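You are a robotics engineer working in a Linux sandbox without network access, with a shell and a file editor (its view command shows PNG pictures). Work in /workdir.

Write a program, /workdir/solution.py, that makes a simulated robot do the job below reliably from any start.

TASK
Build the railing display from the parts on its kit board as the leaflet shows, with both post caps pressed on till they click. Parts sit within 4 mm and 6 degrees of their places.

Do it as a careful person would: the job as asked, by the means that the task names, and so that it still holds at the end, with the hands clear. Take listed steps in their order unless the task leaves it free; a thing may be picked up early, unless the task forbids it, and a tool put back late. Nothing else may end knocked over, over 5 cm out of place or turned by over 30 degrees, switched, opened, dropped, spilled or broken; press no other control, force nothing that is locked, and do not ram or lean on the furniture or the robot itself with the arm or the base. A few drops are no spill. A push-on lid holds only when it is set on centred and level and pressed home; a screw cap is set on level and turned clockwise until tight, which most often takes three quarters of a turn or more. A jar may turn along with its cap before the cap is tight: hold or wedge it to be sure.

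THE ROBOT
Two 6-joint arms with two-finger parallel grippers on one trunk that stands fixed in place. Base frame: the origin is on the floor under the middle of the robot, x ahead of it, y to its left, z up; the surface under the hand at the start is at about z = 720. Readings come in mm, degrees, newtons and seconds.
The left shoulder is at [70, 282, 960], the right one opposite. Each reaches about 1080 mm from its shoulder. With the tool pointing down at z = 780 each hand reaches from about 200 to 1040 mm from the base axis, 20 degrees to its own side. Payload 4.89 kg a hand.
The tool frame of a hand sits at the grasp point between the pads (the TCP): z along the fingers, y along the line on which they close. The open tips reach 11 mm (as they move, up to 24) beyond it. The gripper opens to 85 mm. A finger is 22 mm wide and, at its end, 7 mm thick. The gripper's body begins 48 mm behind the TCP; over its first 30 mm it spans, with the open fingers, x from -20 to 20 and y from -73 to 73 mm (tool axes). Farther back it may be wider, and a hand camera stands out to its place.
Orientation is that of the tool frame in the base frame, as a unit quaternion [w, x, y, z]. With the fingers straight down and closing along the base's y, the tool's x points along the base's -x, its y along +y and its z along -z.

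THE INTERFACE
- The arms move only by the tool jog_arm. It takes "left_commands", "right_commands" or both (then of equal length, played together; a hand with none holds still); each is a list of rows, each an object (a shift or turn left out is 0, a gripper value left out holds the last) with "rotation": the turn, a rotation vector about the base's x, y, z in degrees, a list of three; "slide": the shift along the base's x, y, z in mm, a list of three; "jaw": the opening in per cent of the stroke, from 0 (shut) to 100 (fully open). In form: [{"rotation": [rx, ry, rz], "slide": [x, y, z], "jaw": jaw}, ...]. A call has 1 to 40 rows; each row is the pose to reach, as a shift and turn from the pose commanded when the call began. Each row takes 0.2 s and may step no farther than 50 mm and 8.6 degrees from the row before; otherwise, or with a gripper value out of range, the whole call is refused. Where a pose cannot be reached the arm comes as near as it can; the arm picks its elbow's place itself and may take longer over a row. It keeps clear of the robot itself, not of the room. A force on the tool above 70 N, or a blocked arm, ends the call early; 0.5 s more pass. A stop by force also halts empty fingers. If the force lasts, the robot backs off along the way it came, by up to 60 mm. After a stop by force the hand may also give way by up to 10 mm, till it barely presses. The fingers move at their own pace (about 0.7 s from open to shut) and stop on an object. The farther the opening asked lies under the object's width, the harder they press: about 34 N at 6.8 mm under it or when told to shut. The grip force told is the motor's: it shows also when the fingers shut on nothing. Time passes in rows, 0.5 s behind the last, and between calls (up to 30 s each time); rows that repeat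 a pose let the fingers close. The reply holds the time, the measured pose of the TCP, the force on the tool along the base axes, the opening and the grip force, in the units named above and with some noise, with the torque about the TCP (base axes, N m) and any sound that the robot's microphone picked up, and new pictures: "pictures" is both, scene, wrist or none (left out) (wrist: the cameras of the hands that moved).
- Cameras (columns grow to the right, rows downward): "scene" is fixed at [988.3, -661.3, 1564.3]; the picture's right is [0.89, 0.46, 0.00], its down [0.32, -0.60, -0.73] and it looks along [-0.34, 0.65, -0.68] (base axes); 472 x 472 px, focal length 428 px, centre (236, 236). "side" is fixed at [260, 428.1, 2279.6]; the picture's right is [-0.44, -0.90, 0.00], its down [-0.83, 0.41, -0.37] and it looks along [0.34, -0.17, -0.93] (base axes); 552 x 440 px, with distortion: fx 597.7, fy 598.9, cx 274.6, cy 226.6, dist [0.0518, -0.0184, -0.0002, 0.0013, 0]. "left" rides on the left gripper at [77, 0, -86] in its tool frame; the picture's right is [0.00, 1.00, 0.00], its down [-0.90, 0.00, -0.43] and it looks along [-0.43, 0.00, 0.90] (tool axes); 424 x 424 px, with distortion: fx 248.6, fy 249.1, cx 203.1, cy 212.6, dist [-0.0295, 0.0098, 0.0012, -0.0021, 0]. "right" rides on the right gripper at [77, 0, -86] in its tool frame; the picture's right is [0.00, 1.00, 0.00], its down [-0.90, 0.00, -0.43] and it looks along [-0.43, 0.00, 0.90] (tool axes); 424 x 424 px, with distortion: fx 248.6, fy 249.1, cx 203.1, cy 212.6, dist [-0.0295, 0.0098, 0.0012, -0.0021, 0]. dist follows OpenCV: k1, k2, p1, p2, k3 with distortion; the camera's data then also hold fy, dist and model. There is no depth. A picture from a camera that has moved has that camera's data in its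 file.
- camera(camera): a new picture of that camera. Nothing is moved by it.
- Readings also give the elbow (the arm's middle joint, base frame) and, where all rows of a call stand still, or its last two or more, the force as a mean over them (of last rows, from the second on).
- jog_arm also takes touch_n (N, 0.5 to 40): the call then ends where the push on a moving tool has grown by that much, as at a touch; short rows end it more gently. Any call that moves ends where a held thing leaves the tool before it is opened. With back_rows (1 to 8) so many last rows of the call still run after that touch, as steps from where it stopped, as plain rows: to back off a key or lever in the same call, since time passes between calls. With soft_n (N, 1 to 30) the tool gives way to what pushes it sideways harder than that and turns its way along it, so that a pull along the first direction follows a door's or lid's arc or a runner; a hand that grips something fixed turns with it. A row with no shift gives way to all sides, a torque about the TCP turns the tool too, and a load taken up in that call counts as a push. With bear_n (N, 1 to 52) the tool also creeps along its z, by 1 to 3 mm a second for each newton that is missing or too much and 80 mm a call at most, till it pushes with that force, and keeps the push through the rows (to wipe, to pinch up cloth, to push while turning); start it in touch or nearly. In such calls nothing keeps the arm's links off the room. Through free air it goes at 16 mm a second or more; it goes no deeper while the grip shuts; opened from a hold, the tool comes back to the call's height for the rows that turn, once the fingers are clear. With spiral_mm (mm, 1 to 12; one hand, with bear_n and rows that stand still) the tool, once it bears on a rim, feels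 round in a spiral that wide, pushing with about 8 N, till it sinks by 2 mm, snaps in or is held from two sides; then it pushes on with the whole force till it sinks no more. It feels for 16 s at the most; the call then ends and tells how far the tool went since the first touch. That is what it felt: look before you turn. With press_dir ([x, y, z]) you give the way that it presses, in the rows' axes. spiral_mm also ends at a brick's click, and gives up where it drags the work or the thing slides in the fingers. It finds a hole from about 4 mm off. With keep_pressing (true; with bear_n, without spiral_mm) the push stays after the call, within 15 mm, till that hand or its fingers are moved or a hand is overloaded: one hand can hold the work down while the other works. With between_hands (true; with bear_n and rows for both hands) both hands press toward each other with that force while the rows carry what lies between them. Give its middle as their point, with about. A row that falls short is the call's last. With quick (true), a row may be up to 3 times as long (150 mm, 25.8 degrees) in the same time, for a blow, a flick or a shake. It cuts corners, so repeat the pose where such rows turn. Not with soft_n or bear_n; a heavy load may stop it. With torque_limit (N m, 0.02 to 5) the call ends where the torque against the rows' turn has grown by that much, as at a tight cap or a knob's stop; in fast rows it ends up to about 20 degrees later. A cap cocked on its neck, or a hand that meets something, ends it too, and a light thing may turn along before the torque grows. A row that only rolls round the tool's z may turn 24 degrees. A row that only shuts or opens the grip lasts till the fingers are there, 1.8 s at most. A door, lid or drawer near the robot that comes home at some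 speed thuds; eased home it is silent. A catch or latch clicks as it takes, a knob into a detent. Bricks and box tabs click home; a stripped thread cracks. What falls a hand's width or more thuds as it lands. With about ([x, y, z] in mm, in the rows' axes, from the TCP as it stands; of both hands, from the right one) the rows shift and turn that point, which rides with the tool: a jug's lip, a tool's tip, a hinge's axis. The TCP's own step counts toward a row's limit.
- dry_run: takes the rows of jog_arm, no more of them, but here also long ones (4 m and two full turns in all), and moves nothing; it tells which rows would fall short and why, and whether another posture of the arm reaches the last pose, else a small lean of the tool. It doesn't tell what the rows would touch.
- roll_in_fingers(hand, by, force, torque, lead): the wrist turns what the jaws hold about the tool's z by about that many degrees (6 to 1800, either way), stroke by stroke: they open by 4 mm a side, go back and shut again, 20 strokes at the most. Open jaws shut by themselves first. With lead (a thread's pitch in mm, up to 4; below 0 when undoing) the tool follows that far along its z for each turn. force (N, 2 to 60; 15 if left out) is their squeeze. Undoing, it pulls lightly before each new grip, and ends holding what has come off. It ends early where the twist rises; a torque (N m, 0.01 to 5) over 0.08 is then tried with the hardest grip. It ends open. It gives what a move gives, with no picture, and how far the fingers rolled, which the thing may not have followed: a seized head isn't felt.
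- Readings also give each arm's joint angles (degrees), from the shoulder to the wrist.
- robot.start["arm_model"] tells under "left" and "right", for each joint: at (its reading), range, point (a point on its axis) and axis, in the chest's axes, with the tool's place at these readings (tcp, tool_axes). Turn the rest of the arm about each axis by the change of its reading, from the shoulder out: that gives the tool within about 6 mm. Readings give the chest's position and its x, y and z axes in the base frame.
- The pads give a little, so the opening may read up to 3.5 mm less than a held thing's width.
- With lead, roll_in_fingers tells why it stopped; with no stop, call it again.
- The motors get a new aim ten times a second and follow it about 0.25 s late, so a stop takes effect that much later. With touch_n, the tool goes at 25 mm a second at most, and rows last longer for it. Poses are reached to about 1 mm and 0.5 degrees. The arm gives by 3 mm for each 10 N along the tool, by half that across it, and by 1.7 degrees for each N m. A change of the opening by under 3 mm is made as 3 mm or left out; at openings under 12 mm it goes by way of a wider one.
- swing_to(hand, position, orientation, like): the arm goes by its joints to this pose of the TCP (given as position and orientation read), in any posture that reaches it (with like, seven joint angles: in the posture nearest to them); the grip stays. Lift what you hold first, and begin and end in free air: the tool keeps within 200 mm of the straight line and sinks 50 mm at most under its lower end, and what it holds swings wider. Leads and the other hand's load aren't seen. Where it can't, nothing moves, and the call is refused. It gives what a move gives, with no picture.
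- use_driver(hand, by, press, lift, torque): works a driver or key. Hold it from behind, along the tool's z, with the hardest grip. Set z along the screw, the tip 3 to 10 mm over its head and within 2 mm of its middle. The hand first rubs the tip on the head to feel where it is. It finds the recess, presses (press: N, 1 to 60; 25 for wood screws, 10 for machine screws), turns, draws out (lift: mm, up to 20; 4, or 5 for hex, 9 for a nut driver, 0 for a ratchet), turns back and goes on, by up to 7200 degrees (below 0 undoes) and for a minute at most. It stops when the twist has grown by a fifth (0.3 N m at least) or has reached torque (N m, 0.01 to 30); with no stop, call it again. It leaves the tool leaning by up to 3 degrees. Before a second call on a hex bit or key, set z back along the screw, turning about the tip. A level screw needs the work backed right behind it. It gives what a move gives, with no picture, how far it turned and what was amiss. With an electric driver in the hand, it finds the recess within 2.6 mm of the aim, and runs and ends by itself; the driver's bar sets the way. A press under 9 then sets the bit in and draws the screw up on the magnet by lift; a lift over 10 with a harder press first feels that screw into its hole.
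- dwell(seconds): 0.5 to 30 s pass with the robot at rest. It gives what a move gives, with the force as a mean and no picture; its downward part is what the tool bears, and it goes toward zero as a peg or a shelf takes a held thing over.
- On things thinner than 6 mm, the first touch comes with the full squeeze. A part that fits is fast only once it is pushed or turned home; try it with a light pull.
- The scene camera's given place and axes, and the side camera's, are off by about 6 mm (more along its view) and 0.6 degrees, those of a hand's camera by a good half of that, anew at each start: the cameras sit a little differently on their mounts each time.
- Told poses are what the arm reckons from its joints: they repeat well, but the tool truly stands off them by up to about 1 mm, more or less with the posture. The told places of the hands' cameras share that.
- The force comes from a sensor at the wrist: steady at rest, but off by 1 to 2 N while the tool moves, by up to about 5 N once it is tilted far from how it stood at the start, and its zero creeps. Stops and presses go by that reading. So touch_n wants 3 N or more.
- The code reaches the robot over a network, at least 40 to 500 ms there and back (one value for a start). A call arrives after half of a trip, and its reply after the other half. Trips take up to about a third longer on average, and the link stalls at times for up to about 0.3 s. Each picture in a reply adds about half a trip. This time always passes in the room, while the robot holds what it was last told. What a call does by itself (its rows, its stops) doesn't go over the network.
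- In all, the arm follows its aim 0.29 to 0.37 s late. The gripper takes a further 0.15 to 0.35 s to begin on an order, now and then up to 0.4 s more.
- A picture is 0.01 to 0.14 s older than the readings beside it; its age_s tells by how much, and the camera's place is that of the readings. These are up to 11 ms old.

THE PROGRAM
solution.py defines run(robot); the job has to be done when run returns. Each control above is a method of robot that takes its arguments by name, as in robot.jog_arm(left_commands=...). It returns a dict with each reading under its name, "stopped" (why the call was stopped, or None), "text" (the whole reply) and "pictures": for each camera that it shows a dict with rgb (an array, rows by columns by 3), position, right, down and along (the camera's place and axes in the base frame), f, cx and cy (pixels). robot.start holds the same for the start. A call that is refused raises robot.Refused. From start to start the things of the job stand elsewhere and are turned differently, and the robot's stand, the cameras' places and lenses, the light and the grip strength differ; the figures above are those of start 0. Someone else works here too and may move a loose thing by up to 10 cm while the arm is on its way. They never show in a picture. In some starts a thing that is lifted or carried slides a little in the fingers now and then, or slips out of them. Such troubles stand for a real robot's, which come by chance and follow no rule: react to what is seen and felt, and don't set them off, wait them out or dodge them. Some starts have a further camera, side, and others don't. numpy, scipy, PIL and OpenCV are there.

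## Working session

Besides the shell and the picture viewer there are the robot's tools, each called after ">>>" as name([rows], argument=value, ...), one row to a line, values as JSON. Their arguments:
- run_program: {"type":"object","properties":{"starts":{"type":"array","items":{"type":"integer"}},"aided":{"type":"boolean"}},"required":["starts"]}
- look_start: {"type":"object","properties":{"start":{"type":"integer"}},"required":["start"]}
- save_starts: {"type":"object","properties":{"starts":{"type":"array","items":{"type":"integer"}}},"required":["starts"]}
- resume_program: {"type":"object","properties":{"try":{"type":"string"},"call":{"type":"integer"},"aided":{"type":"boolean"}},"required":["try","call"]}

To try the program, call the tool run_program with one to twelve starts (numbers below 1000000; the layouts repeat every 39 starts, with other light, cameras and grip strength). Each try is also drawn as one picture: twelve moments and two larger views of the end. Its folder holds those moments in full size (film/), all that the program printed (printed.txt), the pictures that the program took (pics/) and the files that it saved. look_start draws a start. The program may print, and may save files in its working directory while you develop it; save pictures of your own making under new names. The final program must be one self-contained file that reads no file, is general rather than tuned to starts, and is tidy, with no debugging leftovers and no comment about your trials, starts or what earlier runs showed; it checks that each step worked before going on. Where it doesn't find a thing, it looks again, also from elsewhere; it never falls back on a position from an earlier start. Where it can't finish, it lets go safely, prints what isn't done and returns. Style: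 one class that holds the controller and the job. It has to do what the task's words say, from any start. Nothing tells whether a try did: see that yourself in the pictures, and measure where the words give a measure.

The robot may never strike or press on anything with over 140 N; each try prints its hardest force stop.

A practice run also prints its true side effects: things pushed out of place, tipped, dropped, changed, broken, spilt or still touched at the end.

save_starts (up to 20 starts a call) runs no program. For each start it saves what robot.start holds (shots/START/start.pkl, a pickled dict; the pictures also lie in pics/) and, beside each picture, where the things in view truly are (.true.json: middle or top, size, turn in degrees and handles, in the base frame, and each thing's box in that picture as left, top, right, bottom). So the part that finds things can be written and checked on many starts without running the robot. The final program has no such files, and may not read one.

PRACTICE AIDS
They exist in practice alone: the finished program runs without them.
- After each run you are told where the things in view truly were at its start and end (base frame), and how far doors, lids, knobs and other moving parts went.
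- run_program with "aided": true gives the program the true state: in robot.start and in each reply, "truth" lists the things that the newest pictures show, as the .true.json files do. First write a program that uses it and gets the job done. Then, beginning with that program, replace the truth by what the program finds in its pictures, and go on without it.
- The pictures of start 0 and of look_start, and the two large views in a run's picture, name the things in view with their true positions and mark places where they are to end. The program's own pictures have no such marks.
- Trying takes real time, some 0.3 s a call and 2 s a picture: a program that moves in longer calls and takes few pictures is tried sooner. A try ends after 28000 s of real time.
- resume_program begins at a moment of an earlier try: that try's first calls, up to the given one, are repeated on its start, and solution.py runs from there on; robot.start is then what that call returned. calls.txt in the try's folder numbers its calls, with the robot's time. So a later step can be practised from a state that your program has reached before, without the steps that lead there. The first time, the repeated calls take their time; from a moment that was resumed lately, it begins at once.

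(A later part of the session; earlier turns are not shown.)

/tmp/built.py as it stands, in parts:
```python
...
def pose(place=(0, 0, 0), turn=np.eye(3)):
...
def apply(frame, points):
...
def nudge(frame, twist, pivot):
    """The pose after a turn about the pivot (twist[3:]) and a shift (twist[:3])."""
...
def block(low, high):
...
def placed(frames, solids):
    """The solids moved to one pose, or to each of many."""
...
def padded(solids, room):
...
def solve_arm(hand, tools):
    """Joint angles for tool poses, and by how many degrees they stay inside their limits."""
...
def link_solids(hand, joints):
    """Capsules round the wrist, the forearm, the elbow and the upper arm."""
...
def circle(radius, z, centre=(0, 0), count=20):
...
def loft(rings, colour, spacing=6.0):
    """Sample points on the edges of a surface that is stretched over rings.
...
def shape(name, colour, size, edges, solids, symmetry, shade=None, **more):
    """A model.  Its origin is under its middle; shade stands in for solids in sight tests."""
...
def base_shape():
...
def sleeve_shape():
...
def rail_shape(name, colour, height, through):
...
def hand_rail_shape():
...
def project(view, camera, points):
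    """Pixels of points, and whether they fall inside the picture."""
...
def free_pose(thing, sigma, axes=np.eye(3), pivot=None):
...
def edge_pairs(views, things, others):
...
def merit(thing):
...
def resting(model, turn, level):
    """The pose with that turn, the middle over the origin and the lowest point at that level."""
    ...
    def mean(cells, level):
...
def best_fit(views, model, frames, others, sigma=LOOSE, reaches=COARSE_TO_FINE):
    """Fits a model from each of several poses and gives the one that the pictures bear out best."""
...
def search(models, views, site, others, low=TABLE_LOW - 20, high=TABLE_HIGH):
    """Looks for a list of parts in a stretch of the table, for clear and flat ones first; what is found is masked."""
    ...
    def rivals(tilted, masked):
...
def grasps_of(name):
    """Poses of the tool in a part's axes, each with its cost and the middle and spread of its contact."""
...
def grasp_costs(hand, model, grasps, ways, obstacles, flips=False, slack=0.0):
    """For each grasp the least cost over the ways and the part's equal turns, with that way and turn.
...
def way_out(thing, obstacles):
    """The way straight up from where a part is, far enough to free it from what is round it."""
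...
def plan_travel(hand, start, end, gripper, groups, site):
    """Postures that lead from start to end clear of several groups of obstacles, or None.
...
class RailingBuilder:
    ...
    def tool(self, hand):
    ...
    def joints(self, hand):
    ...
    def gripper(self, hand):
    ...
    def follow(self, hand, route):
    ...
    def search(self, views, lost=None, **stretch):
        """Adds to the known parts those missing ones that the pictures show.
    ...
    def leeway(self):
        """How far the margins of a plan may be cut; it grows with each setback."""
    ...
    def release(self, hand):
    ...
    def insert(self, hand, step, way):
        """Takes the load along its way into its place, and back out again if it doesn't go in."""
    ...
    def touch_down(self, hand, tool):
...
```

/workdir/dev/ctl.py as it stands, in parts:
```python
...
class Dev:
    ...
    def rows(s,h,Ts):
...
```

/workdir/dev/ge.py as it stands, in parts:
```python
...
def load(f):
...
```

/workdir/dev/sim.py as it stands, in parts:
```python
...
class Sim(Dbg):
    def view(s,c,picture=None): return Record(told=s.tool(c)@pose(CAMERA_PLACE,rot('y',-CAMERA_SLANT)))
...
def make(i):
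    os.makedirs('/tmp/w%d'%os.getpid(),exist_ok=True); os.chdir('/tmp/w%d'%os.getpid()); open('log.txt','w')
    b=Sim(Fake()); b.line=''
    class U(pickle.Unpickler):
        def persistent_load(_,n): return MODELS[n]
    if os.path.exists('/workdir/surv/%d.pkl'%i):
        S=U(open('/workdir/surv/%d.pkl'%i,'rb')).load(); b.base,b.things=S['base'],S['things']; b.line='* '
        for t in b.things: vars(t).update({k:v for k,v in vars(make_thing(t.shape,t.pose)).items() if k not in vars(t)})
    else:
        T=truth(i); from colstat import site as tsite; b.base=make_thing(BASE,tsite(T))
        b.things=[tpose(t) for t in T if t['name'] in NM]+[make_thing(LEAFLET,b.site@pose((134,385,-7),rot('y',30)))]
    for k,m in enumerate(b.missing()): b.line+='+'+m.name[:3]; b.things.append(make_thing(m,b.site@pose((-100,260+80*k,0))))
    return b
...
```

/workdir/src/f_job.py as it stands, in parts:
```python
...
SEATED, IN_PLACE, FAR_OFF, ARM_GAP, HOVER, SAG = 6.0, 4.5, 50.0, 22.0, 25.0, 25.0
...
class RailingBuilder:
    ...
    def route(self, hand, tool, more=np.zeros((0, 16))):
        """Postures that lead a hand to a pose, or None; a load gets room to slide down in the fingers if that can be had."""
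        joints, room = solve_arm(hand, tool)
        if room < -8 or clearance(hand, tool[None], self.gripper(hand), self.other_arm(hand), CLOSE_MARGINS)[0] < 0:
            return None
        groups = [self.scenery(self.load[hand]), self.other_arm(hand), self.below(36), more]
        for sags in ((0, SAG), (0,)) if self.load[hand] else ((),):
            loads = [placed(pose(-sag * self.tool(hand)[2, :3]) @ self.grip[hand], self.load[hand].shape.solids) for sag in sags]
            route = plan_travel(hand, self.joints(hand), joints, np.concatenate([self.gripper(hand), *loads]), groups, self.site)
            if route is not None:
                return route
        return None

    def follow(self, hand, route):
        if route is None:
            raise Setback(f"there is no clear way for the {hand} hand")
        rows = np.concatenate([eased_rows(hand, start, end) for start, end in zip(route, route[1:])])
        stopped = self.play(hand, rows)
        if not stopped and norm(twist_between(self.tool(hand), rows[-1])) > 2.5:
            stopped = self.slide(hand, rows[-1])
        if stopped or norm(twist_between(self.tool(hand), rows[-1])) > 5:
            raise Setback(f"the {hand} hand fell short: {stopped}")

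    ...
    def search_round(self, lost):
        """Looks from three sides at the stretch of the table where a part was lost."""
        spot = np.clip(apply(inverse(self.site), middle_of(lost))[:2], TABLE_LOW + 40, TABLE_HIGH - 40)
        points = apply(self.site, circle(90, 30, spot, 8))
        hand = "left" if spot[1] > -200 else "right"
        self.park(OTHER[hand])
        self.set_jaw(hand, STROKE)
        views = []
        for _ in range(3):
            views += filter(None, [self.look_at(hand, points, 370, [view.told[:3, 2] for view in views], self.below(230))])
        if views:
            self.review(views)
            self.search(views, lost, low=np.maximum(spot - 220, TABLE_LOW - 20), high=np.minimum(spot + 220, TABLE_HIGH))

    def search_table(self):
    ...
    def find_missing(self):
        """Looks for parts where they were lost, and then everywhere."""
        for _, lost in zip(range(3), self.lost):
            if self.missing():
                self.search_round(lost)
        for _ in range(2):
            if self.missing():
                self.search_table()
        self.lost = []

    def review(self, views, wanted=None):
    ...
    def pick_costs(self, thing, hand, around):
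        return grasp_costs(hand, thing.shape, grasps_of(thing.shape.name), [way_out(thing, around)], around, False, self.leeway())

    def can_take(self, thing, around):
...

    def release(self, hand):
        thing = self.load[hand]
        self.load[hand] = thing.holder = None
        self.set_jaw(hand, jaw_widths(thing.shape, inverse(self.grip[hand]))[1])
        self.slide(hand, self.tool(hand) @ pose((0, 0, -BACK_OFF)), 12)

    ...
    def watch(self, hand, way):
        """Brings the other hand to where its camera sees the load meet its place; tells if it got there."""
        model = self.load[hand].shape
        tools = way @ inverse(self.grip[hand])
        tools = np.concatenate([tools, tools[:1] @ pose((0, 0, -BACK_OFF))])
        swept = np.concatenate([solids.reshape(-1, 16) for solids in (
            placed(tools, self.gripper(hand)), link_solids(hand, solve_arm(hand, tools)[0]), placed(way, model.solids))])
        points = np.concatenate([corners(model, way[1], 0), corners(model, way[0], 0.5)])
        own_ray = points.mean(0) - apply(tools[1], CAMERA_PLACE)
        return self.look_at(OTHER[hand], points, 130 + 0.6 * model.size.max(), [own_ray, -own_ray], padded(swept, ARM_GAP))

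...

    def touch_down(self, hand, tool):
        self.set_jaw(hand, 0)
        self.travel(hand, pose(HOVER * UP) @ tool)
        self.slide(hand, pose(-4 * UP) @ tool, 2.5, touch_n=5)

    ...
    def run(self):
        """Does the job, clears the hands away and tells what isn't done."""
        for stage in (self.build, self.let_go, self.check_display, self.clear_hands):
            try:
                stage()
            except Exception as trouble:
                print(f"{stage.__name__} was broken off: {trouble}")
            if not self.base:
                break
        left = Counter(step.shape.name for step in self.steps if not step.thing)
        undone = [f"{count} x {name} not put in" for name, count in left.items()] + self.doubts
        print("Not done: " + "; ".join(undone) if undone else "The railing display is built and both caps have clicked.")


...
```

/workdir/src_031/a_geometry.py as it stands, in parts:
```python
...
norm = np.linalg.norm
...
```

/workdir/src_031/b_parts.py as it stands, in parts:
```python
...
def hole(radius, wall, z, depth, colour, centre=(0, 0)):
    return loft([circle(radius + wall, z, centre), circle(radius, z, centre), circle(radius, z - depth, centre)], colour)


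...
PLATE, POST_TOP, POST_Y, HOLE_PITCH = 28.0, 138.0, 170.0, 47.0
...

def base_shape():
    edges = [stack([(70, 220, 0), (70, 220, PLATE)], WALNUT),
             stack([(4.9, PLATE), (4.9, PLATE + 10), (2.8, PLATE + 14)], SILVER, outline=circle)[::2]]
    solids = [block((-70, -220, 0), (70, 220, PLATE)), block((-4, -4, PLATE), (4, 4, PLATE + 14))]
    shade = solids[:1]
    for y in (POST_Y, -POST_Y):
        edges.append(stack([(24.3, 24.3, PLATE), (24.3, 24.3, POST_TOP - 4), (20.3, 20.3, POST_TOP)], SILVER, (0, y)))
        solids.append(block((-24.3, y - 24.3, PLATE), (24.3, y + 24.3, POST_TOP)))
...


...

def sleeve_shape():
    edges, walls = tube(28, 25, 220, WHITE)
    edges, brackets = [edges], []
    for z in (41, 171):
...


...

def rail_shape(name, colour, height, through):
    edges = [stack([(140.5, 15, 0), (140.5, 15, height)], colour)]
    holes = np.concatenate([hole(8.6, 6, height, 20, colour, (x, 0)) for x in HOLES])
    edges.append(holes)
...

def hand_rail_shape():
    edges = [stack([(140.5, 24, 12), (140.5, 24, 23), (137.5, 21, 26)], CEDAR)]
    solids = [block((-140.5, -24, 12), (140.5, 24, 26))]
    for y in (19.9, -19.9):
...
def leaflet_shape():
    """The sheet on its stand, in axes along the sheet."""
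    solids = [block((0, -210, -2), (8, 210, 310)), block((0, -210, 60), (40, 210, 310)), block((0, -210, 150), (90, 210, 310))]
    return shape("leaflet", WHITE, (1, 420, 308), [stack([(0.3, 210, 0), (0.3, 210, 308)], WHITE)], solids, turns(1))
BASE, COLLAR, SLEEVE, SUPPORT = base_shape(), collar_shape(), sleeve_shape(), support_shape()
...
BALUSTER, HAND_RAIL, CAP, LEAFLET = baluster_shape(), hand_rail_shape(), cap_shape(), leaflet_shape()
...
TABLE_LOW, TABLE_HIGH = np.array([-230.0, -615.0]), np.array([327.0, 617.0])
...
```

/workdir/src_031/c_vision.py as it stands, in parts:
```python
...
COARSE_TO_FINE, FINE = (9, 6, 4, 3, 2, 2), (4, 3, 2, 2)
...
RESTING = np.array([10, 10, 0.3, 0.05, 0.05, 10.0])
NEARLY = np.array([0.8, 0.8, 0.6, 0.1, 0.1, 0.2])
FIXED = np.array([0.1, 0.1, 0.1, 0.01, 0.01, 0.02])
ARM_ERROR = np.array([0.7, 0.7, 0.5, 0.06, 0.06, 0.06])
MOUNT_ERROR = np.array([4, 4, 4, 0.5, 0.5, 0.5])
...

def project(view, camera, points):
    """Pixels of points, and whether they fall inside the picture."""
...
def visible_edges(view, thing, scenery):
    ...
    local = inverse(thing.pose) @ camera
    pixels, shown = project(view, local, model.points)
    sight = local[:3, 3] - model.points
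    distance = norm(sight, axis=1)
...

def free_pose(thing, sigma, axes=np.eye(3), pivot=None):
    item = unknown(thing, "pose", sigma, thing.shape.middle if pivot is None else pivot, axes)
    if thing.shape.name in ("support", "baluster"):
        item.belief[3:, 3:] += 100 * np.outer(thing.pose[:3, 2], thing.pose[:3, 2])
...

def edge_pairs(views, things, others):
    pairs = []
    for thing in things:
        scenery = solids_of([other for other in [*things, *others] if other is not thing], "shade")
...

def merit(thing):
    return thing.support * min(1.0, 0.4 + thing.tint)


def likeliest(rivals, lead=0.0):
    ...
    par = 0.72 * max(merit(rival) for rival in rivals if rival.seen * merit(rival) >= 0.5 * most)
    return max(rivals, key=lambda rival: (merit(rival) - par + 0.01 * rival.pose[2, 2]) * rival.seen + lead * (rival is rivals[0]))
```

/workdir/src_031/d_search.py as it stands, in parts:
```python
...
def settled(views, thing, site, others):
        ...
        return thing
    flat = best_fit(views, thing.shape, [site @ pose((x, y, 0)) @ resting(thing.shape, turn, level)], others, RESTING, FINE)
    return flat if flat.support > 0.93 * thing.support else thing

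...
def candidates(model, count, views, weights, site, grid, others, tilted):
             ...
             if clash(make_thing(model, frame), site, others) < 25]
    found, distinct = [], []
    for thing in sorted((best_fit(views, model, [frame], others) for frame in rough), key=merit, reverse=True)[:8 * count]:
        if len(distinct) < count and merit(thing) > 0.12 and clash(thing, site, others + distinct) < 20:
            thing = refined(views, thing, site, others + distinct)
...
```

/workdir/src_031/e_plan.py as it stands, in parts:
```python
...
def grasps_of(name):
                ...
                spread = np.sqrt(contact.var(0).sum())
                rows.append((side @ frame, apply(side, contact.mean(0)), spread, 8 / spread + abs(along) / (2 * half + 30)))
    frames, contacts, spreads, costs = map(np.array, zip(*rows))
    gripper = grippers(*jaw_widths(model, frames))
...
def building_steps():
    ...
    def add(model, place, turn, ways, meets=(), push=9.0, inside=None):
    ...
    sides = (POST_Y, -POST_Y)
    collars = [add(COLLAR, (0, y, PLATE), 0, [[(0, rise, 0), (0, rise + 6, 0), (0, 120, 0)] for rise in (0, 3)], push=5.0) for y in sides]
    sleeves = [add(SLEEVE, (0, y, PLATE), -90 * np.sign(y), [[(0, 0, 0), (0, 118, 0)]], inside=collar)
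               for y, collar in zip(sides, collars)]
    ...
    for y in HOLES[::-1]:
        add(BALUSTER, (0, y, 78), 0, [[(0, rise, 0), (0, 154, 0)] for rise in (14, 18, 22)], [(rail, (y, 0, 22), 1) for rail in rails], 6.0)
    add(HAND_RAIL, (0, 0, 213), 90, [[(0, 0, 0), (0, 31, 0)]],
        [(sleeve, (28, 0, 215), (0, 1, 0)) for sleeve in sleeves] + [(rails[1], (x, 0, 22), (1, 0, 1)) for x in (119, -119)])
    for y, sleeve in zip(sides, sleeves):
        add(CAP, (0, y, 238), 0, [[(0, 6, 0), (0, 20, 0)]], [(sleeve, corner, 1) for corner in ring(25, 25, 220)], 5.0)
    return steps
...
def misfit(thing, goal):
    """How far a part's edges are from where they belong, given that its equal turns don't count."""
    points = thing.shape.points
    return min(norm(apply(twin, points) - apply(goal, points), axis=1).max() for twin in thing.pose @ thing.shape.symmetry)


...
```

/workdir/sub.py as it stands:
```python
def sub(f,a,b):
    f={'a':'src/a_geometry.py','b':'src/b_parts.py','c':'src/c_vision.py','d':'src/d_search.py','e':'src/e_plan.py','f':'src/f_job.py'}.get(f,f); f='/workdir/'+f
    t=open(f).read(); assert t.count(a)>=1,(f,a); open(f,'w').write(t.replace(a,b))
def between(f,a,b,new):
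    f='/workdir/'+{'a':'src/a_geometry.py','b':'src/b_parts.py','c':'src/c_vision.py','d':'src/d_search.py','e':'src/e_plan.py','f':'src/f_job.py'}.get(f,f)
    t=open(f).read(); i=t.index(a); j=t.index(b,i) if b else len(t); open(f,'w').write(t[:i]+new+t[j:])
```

```bash
cd /workdir && cp -r src src_034 && cat > /tmp/p.py <<'E'
import sys; sys.path.insert(0,'/workdir')
from sub import *
sub('b','''    return loft([circle(radius + wall, z, centre), circle(radius, z, centre), circle(radius, z - depth, centre)], colour)
''','''    levels = (radius + wall, z), (radius, z), (radius, z - depth)
    return loft([circle(*level, centre) for level in levels], colour)
''')
sub('b','''[block((0, -210, -2), (8, 210, 310)), block((0, -210, 60), (40, 210, 310)), block((0, -210, 150), (90, 210, 310))]''',
 '''[block((0, -210, low), (depth, 210, 310)) for low, depth in ((-2, 8), (60, 40), (150, 90))]''')
sub('b','def base_shape():\n','def base_shape():\n    """The plate with its pin and two posts, together with the kit board and the balusters\' rack."""\n')
sub('b','def sleeve_shape():\n','def sleeve_shape():\n    """A square tube with two rail brackets on the side that faces +x."""\n')
sub('b','def rail_shape(name, colour, height, through):\n','def rail_shape(name, colour, height, through):\n    """A bar with five holes, which are blind or go through."""\n')
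sub('b','def hand_rail_shape():\n','def hand_rail_shape():\n    """A slab with two flanges that straddle the guide rail."""\n')
sub('c','FIXED = np.array([0.1, 0.1, 0.1, 0.01, 0.01, 0.02])\n','')
sub('c','    pixels, shown = project(view, local, model.points)\n','    shown = project(view, local, model.points)[1]\n')
sub('c','''    return max(rivals, key=lambda rival: (merit(rival) - par + 0.01 * rival.pose[2, 2]) * rival.seen + lead * (rival is rivals[0]))''',
'''    scores = [(merit(rival) - par + 0.01 * rival.pose[2, 2]) * rival.seen for rival in rivals]
    scores[0] += lead
    return rivals[np.argmax(scores)]''')
sub('c','def edge_pairs(views, things, others):\n','def edge_pairs(views, things, others):\n    """Each view with each thing that it shows, and the edges shown."""\n')
sub('c','def merit(thing):\n','def merit(thing):\n    """How well a fit is borne out by edges and colour together, from 0 to 1."""\n')
sub('c','def free_pose(thing, sigma, axes=np.eye(3), pivot=None):\n','def free_pose(thing, sigma, axes=np.eye(3), pivot=None):\n    """A thing\'s pose as an unknown; a round part keeps its turn about its own axis."""\n')
sub('d','''    flat = best_fit(views, thing.shape, [site @ pose((x, y, 0)) @ resting(thing.shape, turn, level)], others, RESTING, FINE)
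''','''    frame = site @ pose((x, y, 0)) @ resting(thing.shape, turn, level)
    flat = best_fit(views, thing.shape, [frame], others, RESTING, FINE)
''')
sub('d','''    for _ in range(2):
        if thing.support < 0.75:
            twists = [np.eye(6)[axis] * shift for shift in (0, -14, 14)] + [np.eye(6)[3 + axis] * turn for turn in (-20, 20)]
            thing = best_fit(views, model, [thing.pose @ nudge(np.eye(4), twist, model.middle) for twist in twists], others)
''','''    twists = [*np.outer((0, -14, 14), np.eye(6)[axis]), *np.outer((-20, 20), np.eye(6)[3 + axis])]
    changes = np.array([nudge(np.eye(4), twist, model.middle) for twist in twists])
    for _ in range(2):
        if thing.support < 0.75:
            thing = best_fit(views, model, thing.pose @ changes, others)
''')
sub('d','''    found, distinct = [], []
    for thing in sorted((best_fit(views, model, [frame], others) for frame in rough), key=merit, reverse=True)[:8 * count]:
''','''    fits, found, distinct = [best_fit(views, model, [frame], others) for frame in rough], [], []
    for thing in sorted(fits, key=merit, reverse=True)[:8 * count]:
''')
sub('e','''                rows.append((side @ frame, apply(side, contact.mean(0)), spread, 8 / spread + abs(along) / (2 * half + 30)))
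''','''                cost = 8 / spread + abs(along) / (2 * half + 30)
                rows.append((side @ frame, apply(side, contact.mean(0)), spread, cost))
''')
sub('e','''    collars = [add(COLLAR, (0, y, PLATE), 0, [[(0, rise, 0), (0, rise + 6, 0), (0, 120, 0)] for rise in (0, 3)], push=5.0) for y in sides]
''','''    down_the_post = [[(0, rise, 0), (0, rise + 6, 0), (0, 120, 0)] for rise in (0, 3)]
    collars = [add(COLLAR, (0, y, PLATE), 0, down_the_post, push=5.0) for y in sides]
''')
sub('e','''        add(BALUSTER, (0, y, 78), 0, [[(0, rise, 0), (0, 154, 0)] for rise in (14, 18, 22)], [(rail, (y, 0, 22), 1) for rail in rails], 6.0)
''','''        add(BALUSTER, (0, y, 78), 0, [[(0, rise, 0), (0, 154, 0)] for rise in (14, 18, 22)],
            [(rail, (y, 0, 22), 1) for rail in rails], 6.0)
''')
sub('e','''        [(sleeve, (28, 0, 215), (0, 1, 0)) for sleeve in sleeves] + [(rails[1], (x, 0, 22), (1, 0, 1)) for x in (119, -119)])
''','''        [(sleeve, (28, 0, 215), (0, 1, 0)) for sleeve in sleeves]
        + [(rails[1], (x, 0, 22), (1, 0, 1)) for x in (119, -119)])
''')
sub('e','''    points = thing.shape.points
    return min(norm(apply(twin, points) - apply(goal, points), axis=1).max() for twin in thing.pose @ thing.shape.symmetry)
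''','''    points, twins = thing.shape.points, thing.pose @ thing.shape.symmetry
    return min(norm(apply(twin, points) - apply(goal, points), axis=1).max() for twin in twins)
''')
sub('f','''"""Postures that lead a hand to a pose, or None; a load gets room to slide down in the fingers if that can be had."""''',
 '''"""Postures that lead a hand to a pose, or None; where possible, a load gets room to slide in the fingers."""''')
sub('f','''        for sags in ((0, SAG), (0,)) if self.load[hand] else ((),):
            loads = [placed(pose(-sag * self.tool(hand)[2, :3]) @ self.grip[hand], self.load[hand].shape.solids) for sag in sags]
            route = plan_travel(hand, self.joints(hand), joints, np.concatenate([self.gripper(hand), *loads]), groups, self.site)
''','''        for sags in ((0, SAG), (0,)) if self.load[hand] else ((),):
            grips = [pose(-sag * self.tool(hand)[2, :3]) @ self.grip[hand] for sag in sags]
            body = np.concatenate([self.gripper(hand), *(placed(grip, self.load[hand].shape.solids) for grip in grips)])
            route = plan_travel(hand, self.joints(hand), joints, body, groups, self.site)
''')
sub('c','def project(view','def bearings(views):\n    return [view.told[:3, 2] for view in views]\n\n\ndef project(view')
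sub('f','[view.told[:3, 2] for view in views]','bearings(views)')
sub('f','''            self.search(views, lost, low=np.maximum(spot - 220, TABLE_LOW - 20), high=np.minimum(spot + 220, TABLE_HIGH))
''','''            low, high = np.clip([spot - 220, spot + 220], TABLE_LOW - 20, TABLE_HIGH)
            self.search(views, lost, low=low, high=high)
''')
sub('f','''        return grasp_costs(hand, thing.shape, grasps_of(thing.shape.name), [way_out(thing, around)], around, False, self.leeway())
''','''        grasps = grasps_of(thing.shape.name)
        return grasp_costs(hand, thing.shape, grasps, [way_out(thing, around)], around, False, self.leeway())
''')
sub('f','''        swept = np.concatenate([solids.reshape(-1, 16) for solids in (
            placed(tools, self.gripper(hand)), link_solids(hand, solve_arm(hand, tools)[0]), placed(way, model.solids))])
''','''        moving = placed(tools, self.gripper(hand)), link_solids(hand, solve_arm(hand, tools)[0]), placed(way, model.solids)
        swept = padded(np.concatenate([solids.reshape(-1, 16) for solids in moving]), ARM_GAP)
'''.replace('''        moving = placed(tools, self.gripper(hand)), link_solids(hand, solve_arm(hand, tools)[0]), placed(way, model.solids)
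''','''        moving = (placed(tools, self.gripper(hand)), link_solids(hand, solve_arm(hand, tools)[0]),
                  placed(way, model.solids))
'''))
sub('f','[own_ray, -own_ray], padded(swept, ARM_GAP))','[own_ray, -own_ray], swept)')
sub('f','''        print("Not done: " + "; ".join(undone) if undone else "The railing display is built and both caps have clicked.")
''','''        if undone:
            print("Not done: " + "; ".join(undone))
        else:
            print("The railing display is built and both caps have clicked.")
''')
sub('f','    def follow(self, hand, route):\n','    def follow(self, hand, route):\n        """Takes a hand along a route and checks that it has arrived."""\n')
sub('f','    def release(self, hand):\n','    def release(self, hand):\n        """Opens the fingers just clear of the load and draws them back."""\n')
sub('f','    def touch_down(self, hand, tool):\n','    def touch_down(self, hand, tool):\n        """Lowers the shut fingers till they touch."""\n')
E
python /tmp/p.py; for f in src/?_*.py; do awk -v f=$(basename $f) 'length($0)>120 {print substr(f,1,1)" "NR": "$0}' $f; done; grep -n "FIXED" -r src/*.py dev/*.py | head -3; cd dev && timeout 500 python sim.py 0 2 8 | cut -c1-260
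```

```text
0 [812 182] * col:l30 col:l29 sle:l60 sle:l60 sup:l29 bot:l0 gui:l0 bal:l15 bal:l15 bal:l30 bal:l30 bal:l45 han:l14 cap:l0 cap:l15  t621 cpu21 
2 [813 182] * col:l15 col:l29 sle:l44 sle:r14>[-128 196 head]sle:l59>[-55 356 ly-60]sle:l15 sup:l15 bot:l0 gui:l1 bal:l14 bal:l15 bal:l30 bal:l30 bal:l45 han:l14 cap:l0 cap:l15  t708 cpu35 
8 [863 182] * col:l16 col:l30 sle:l60 sle:r13>[28 -363 ly89]sle:r14>[-140 115 up]sle:l30 sup:l14 bot:l0 gui:l14 bal:l30 bal:l30 bal:l45 bal:l45 bal:l45 han:l14 cap:l0 cap:l15  t707 cpu26 
```

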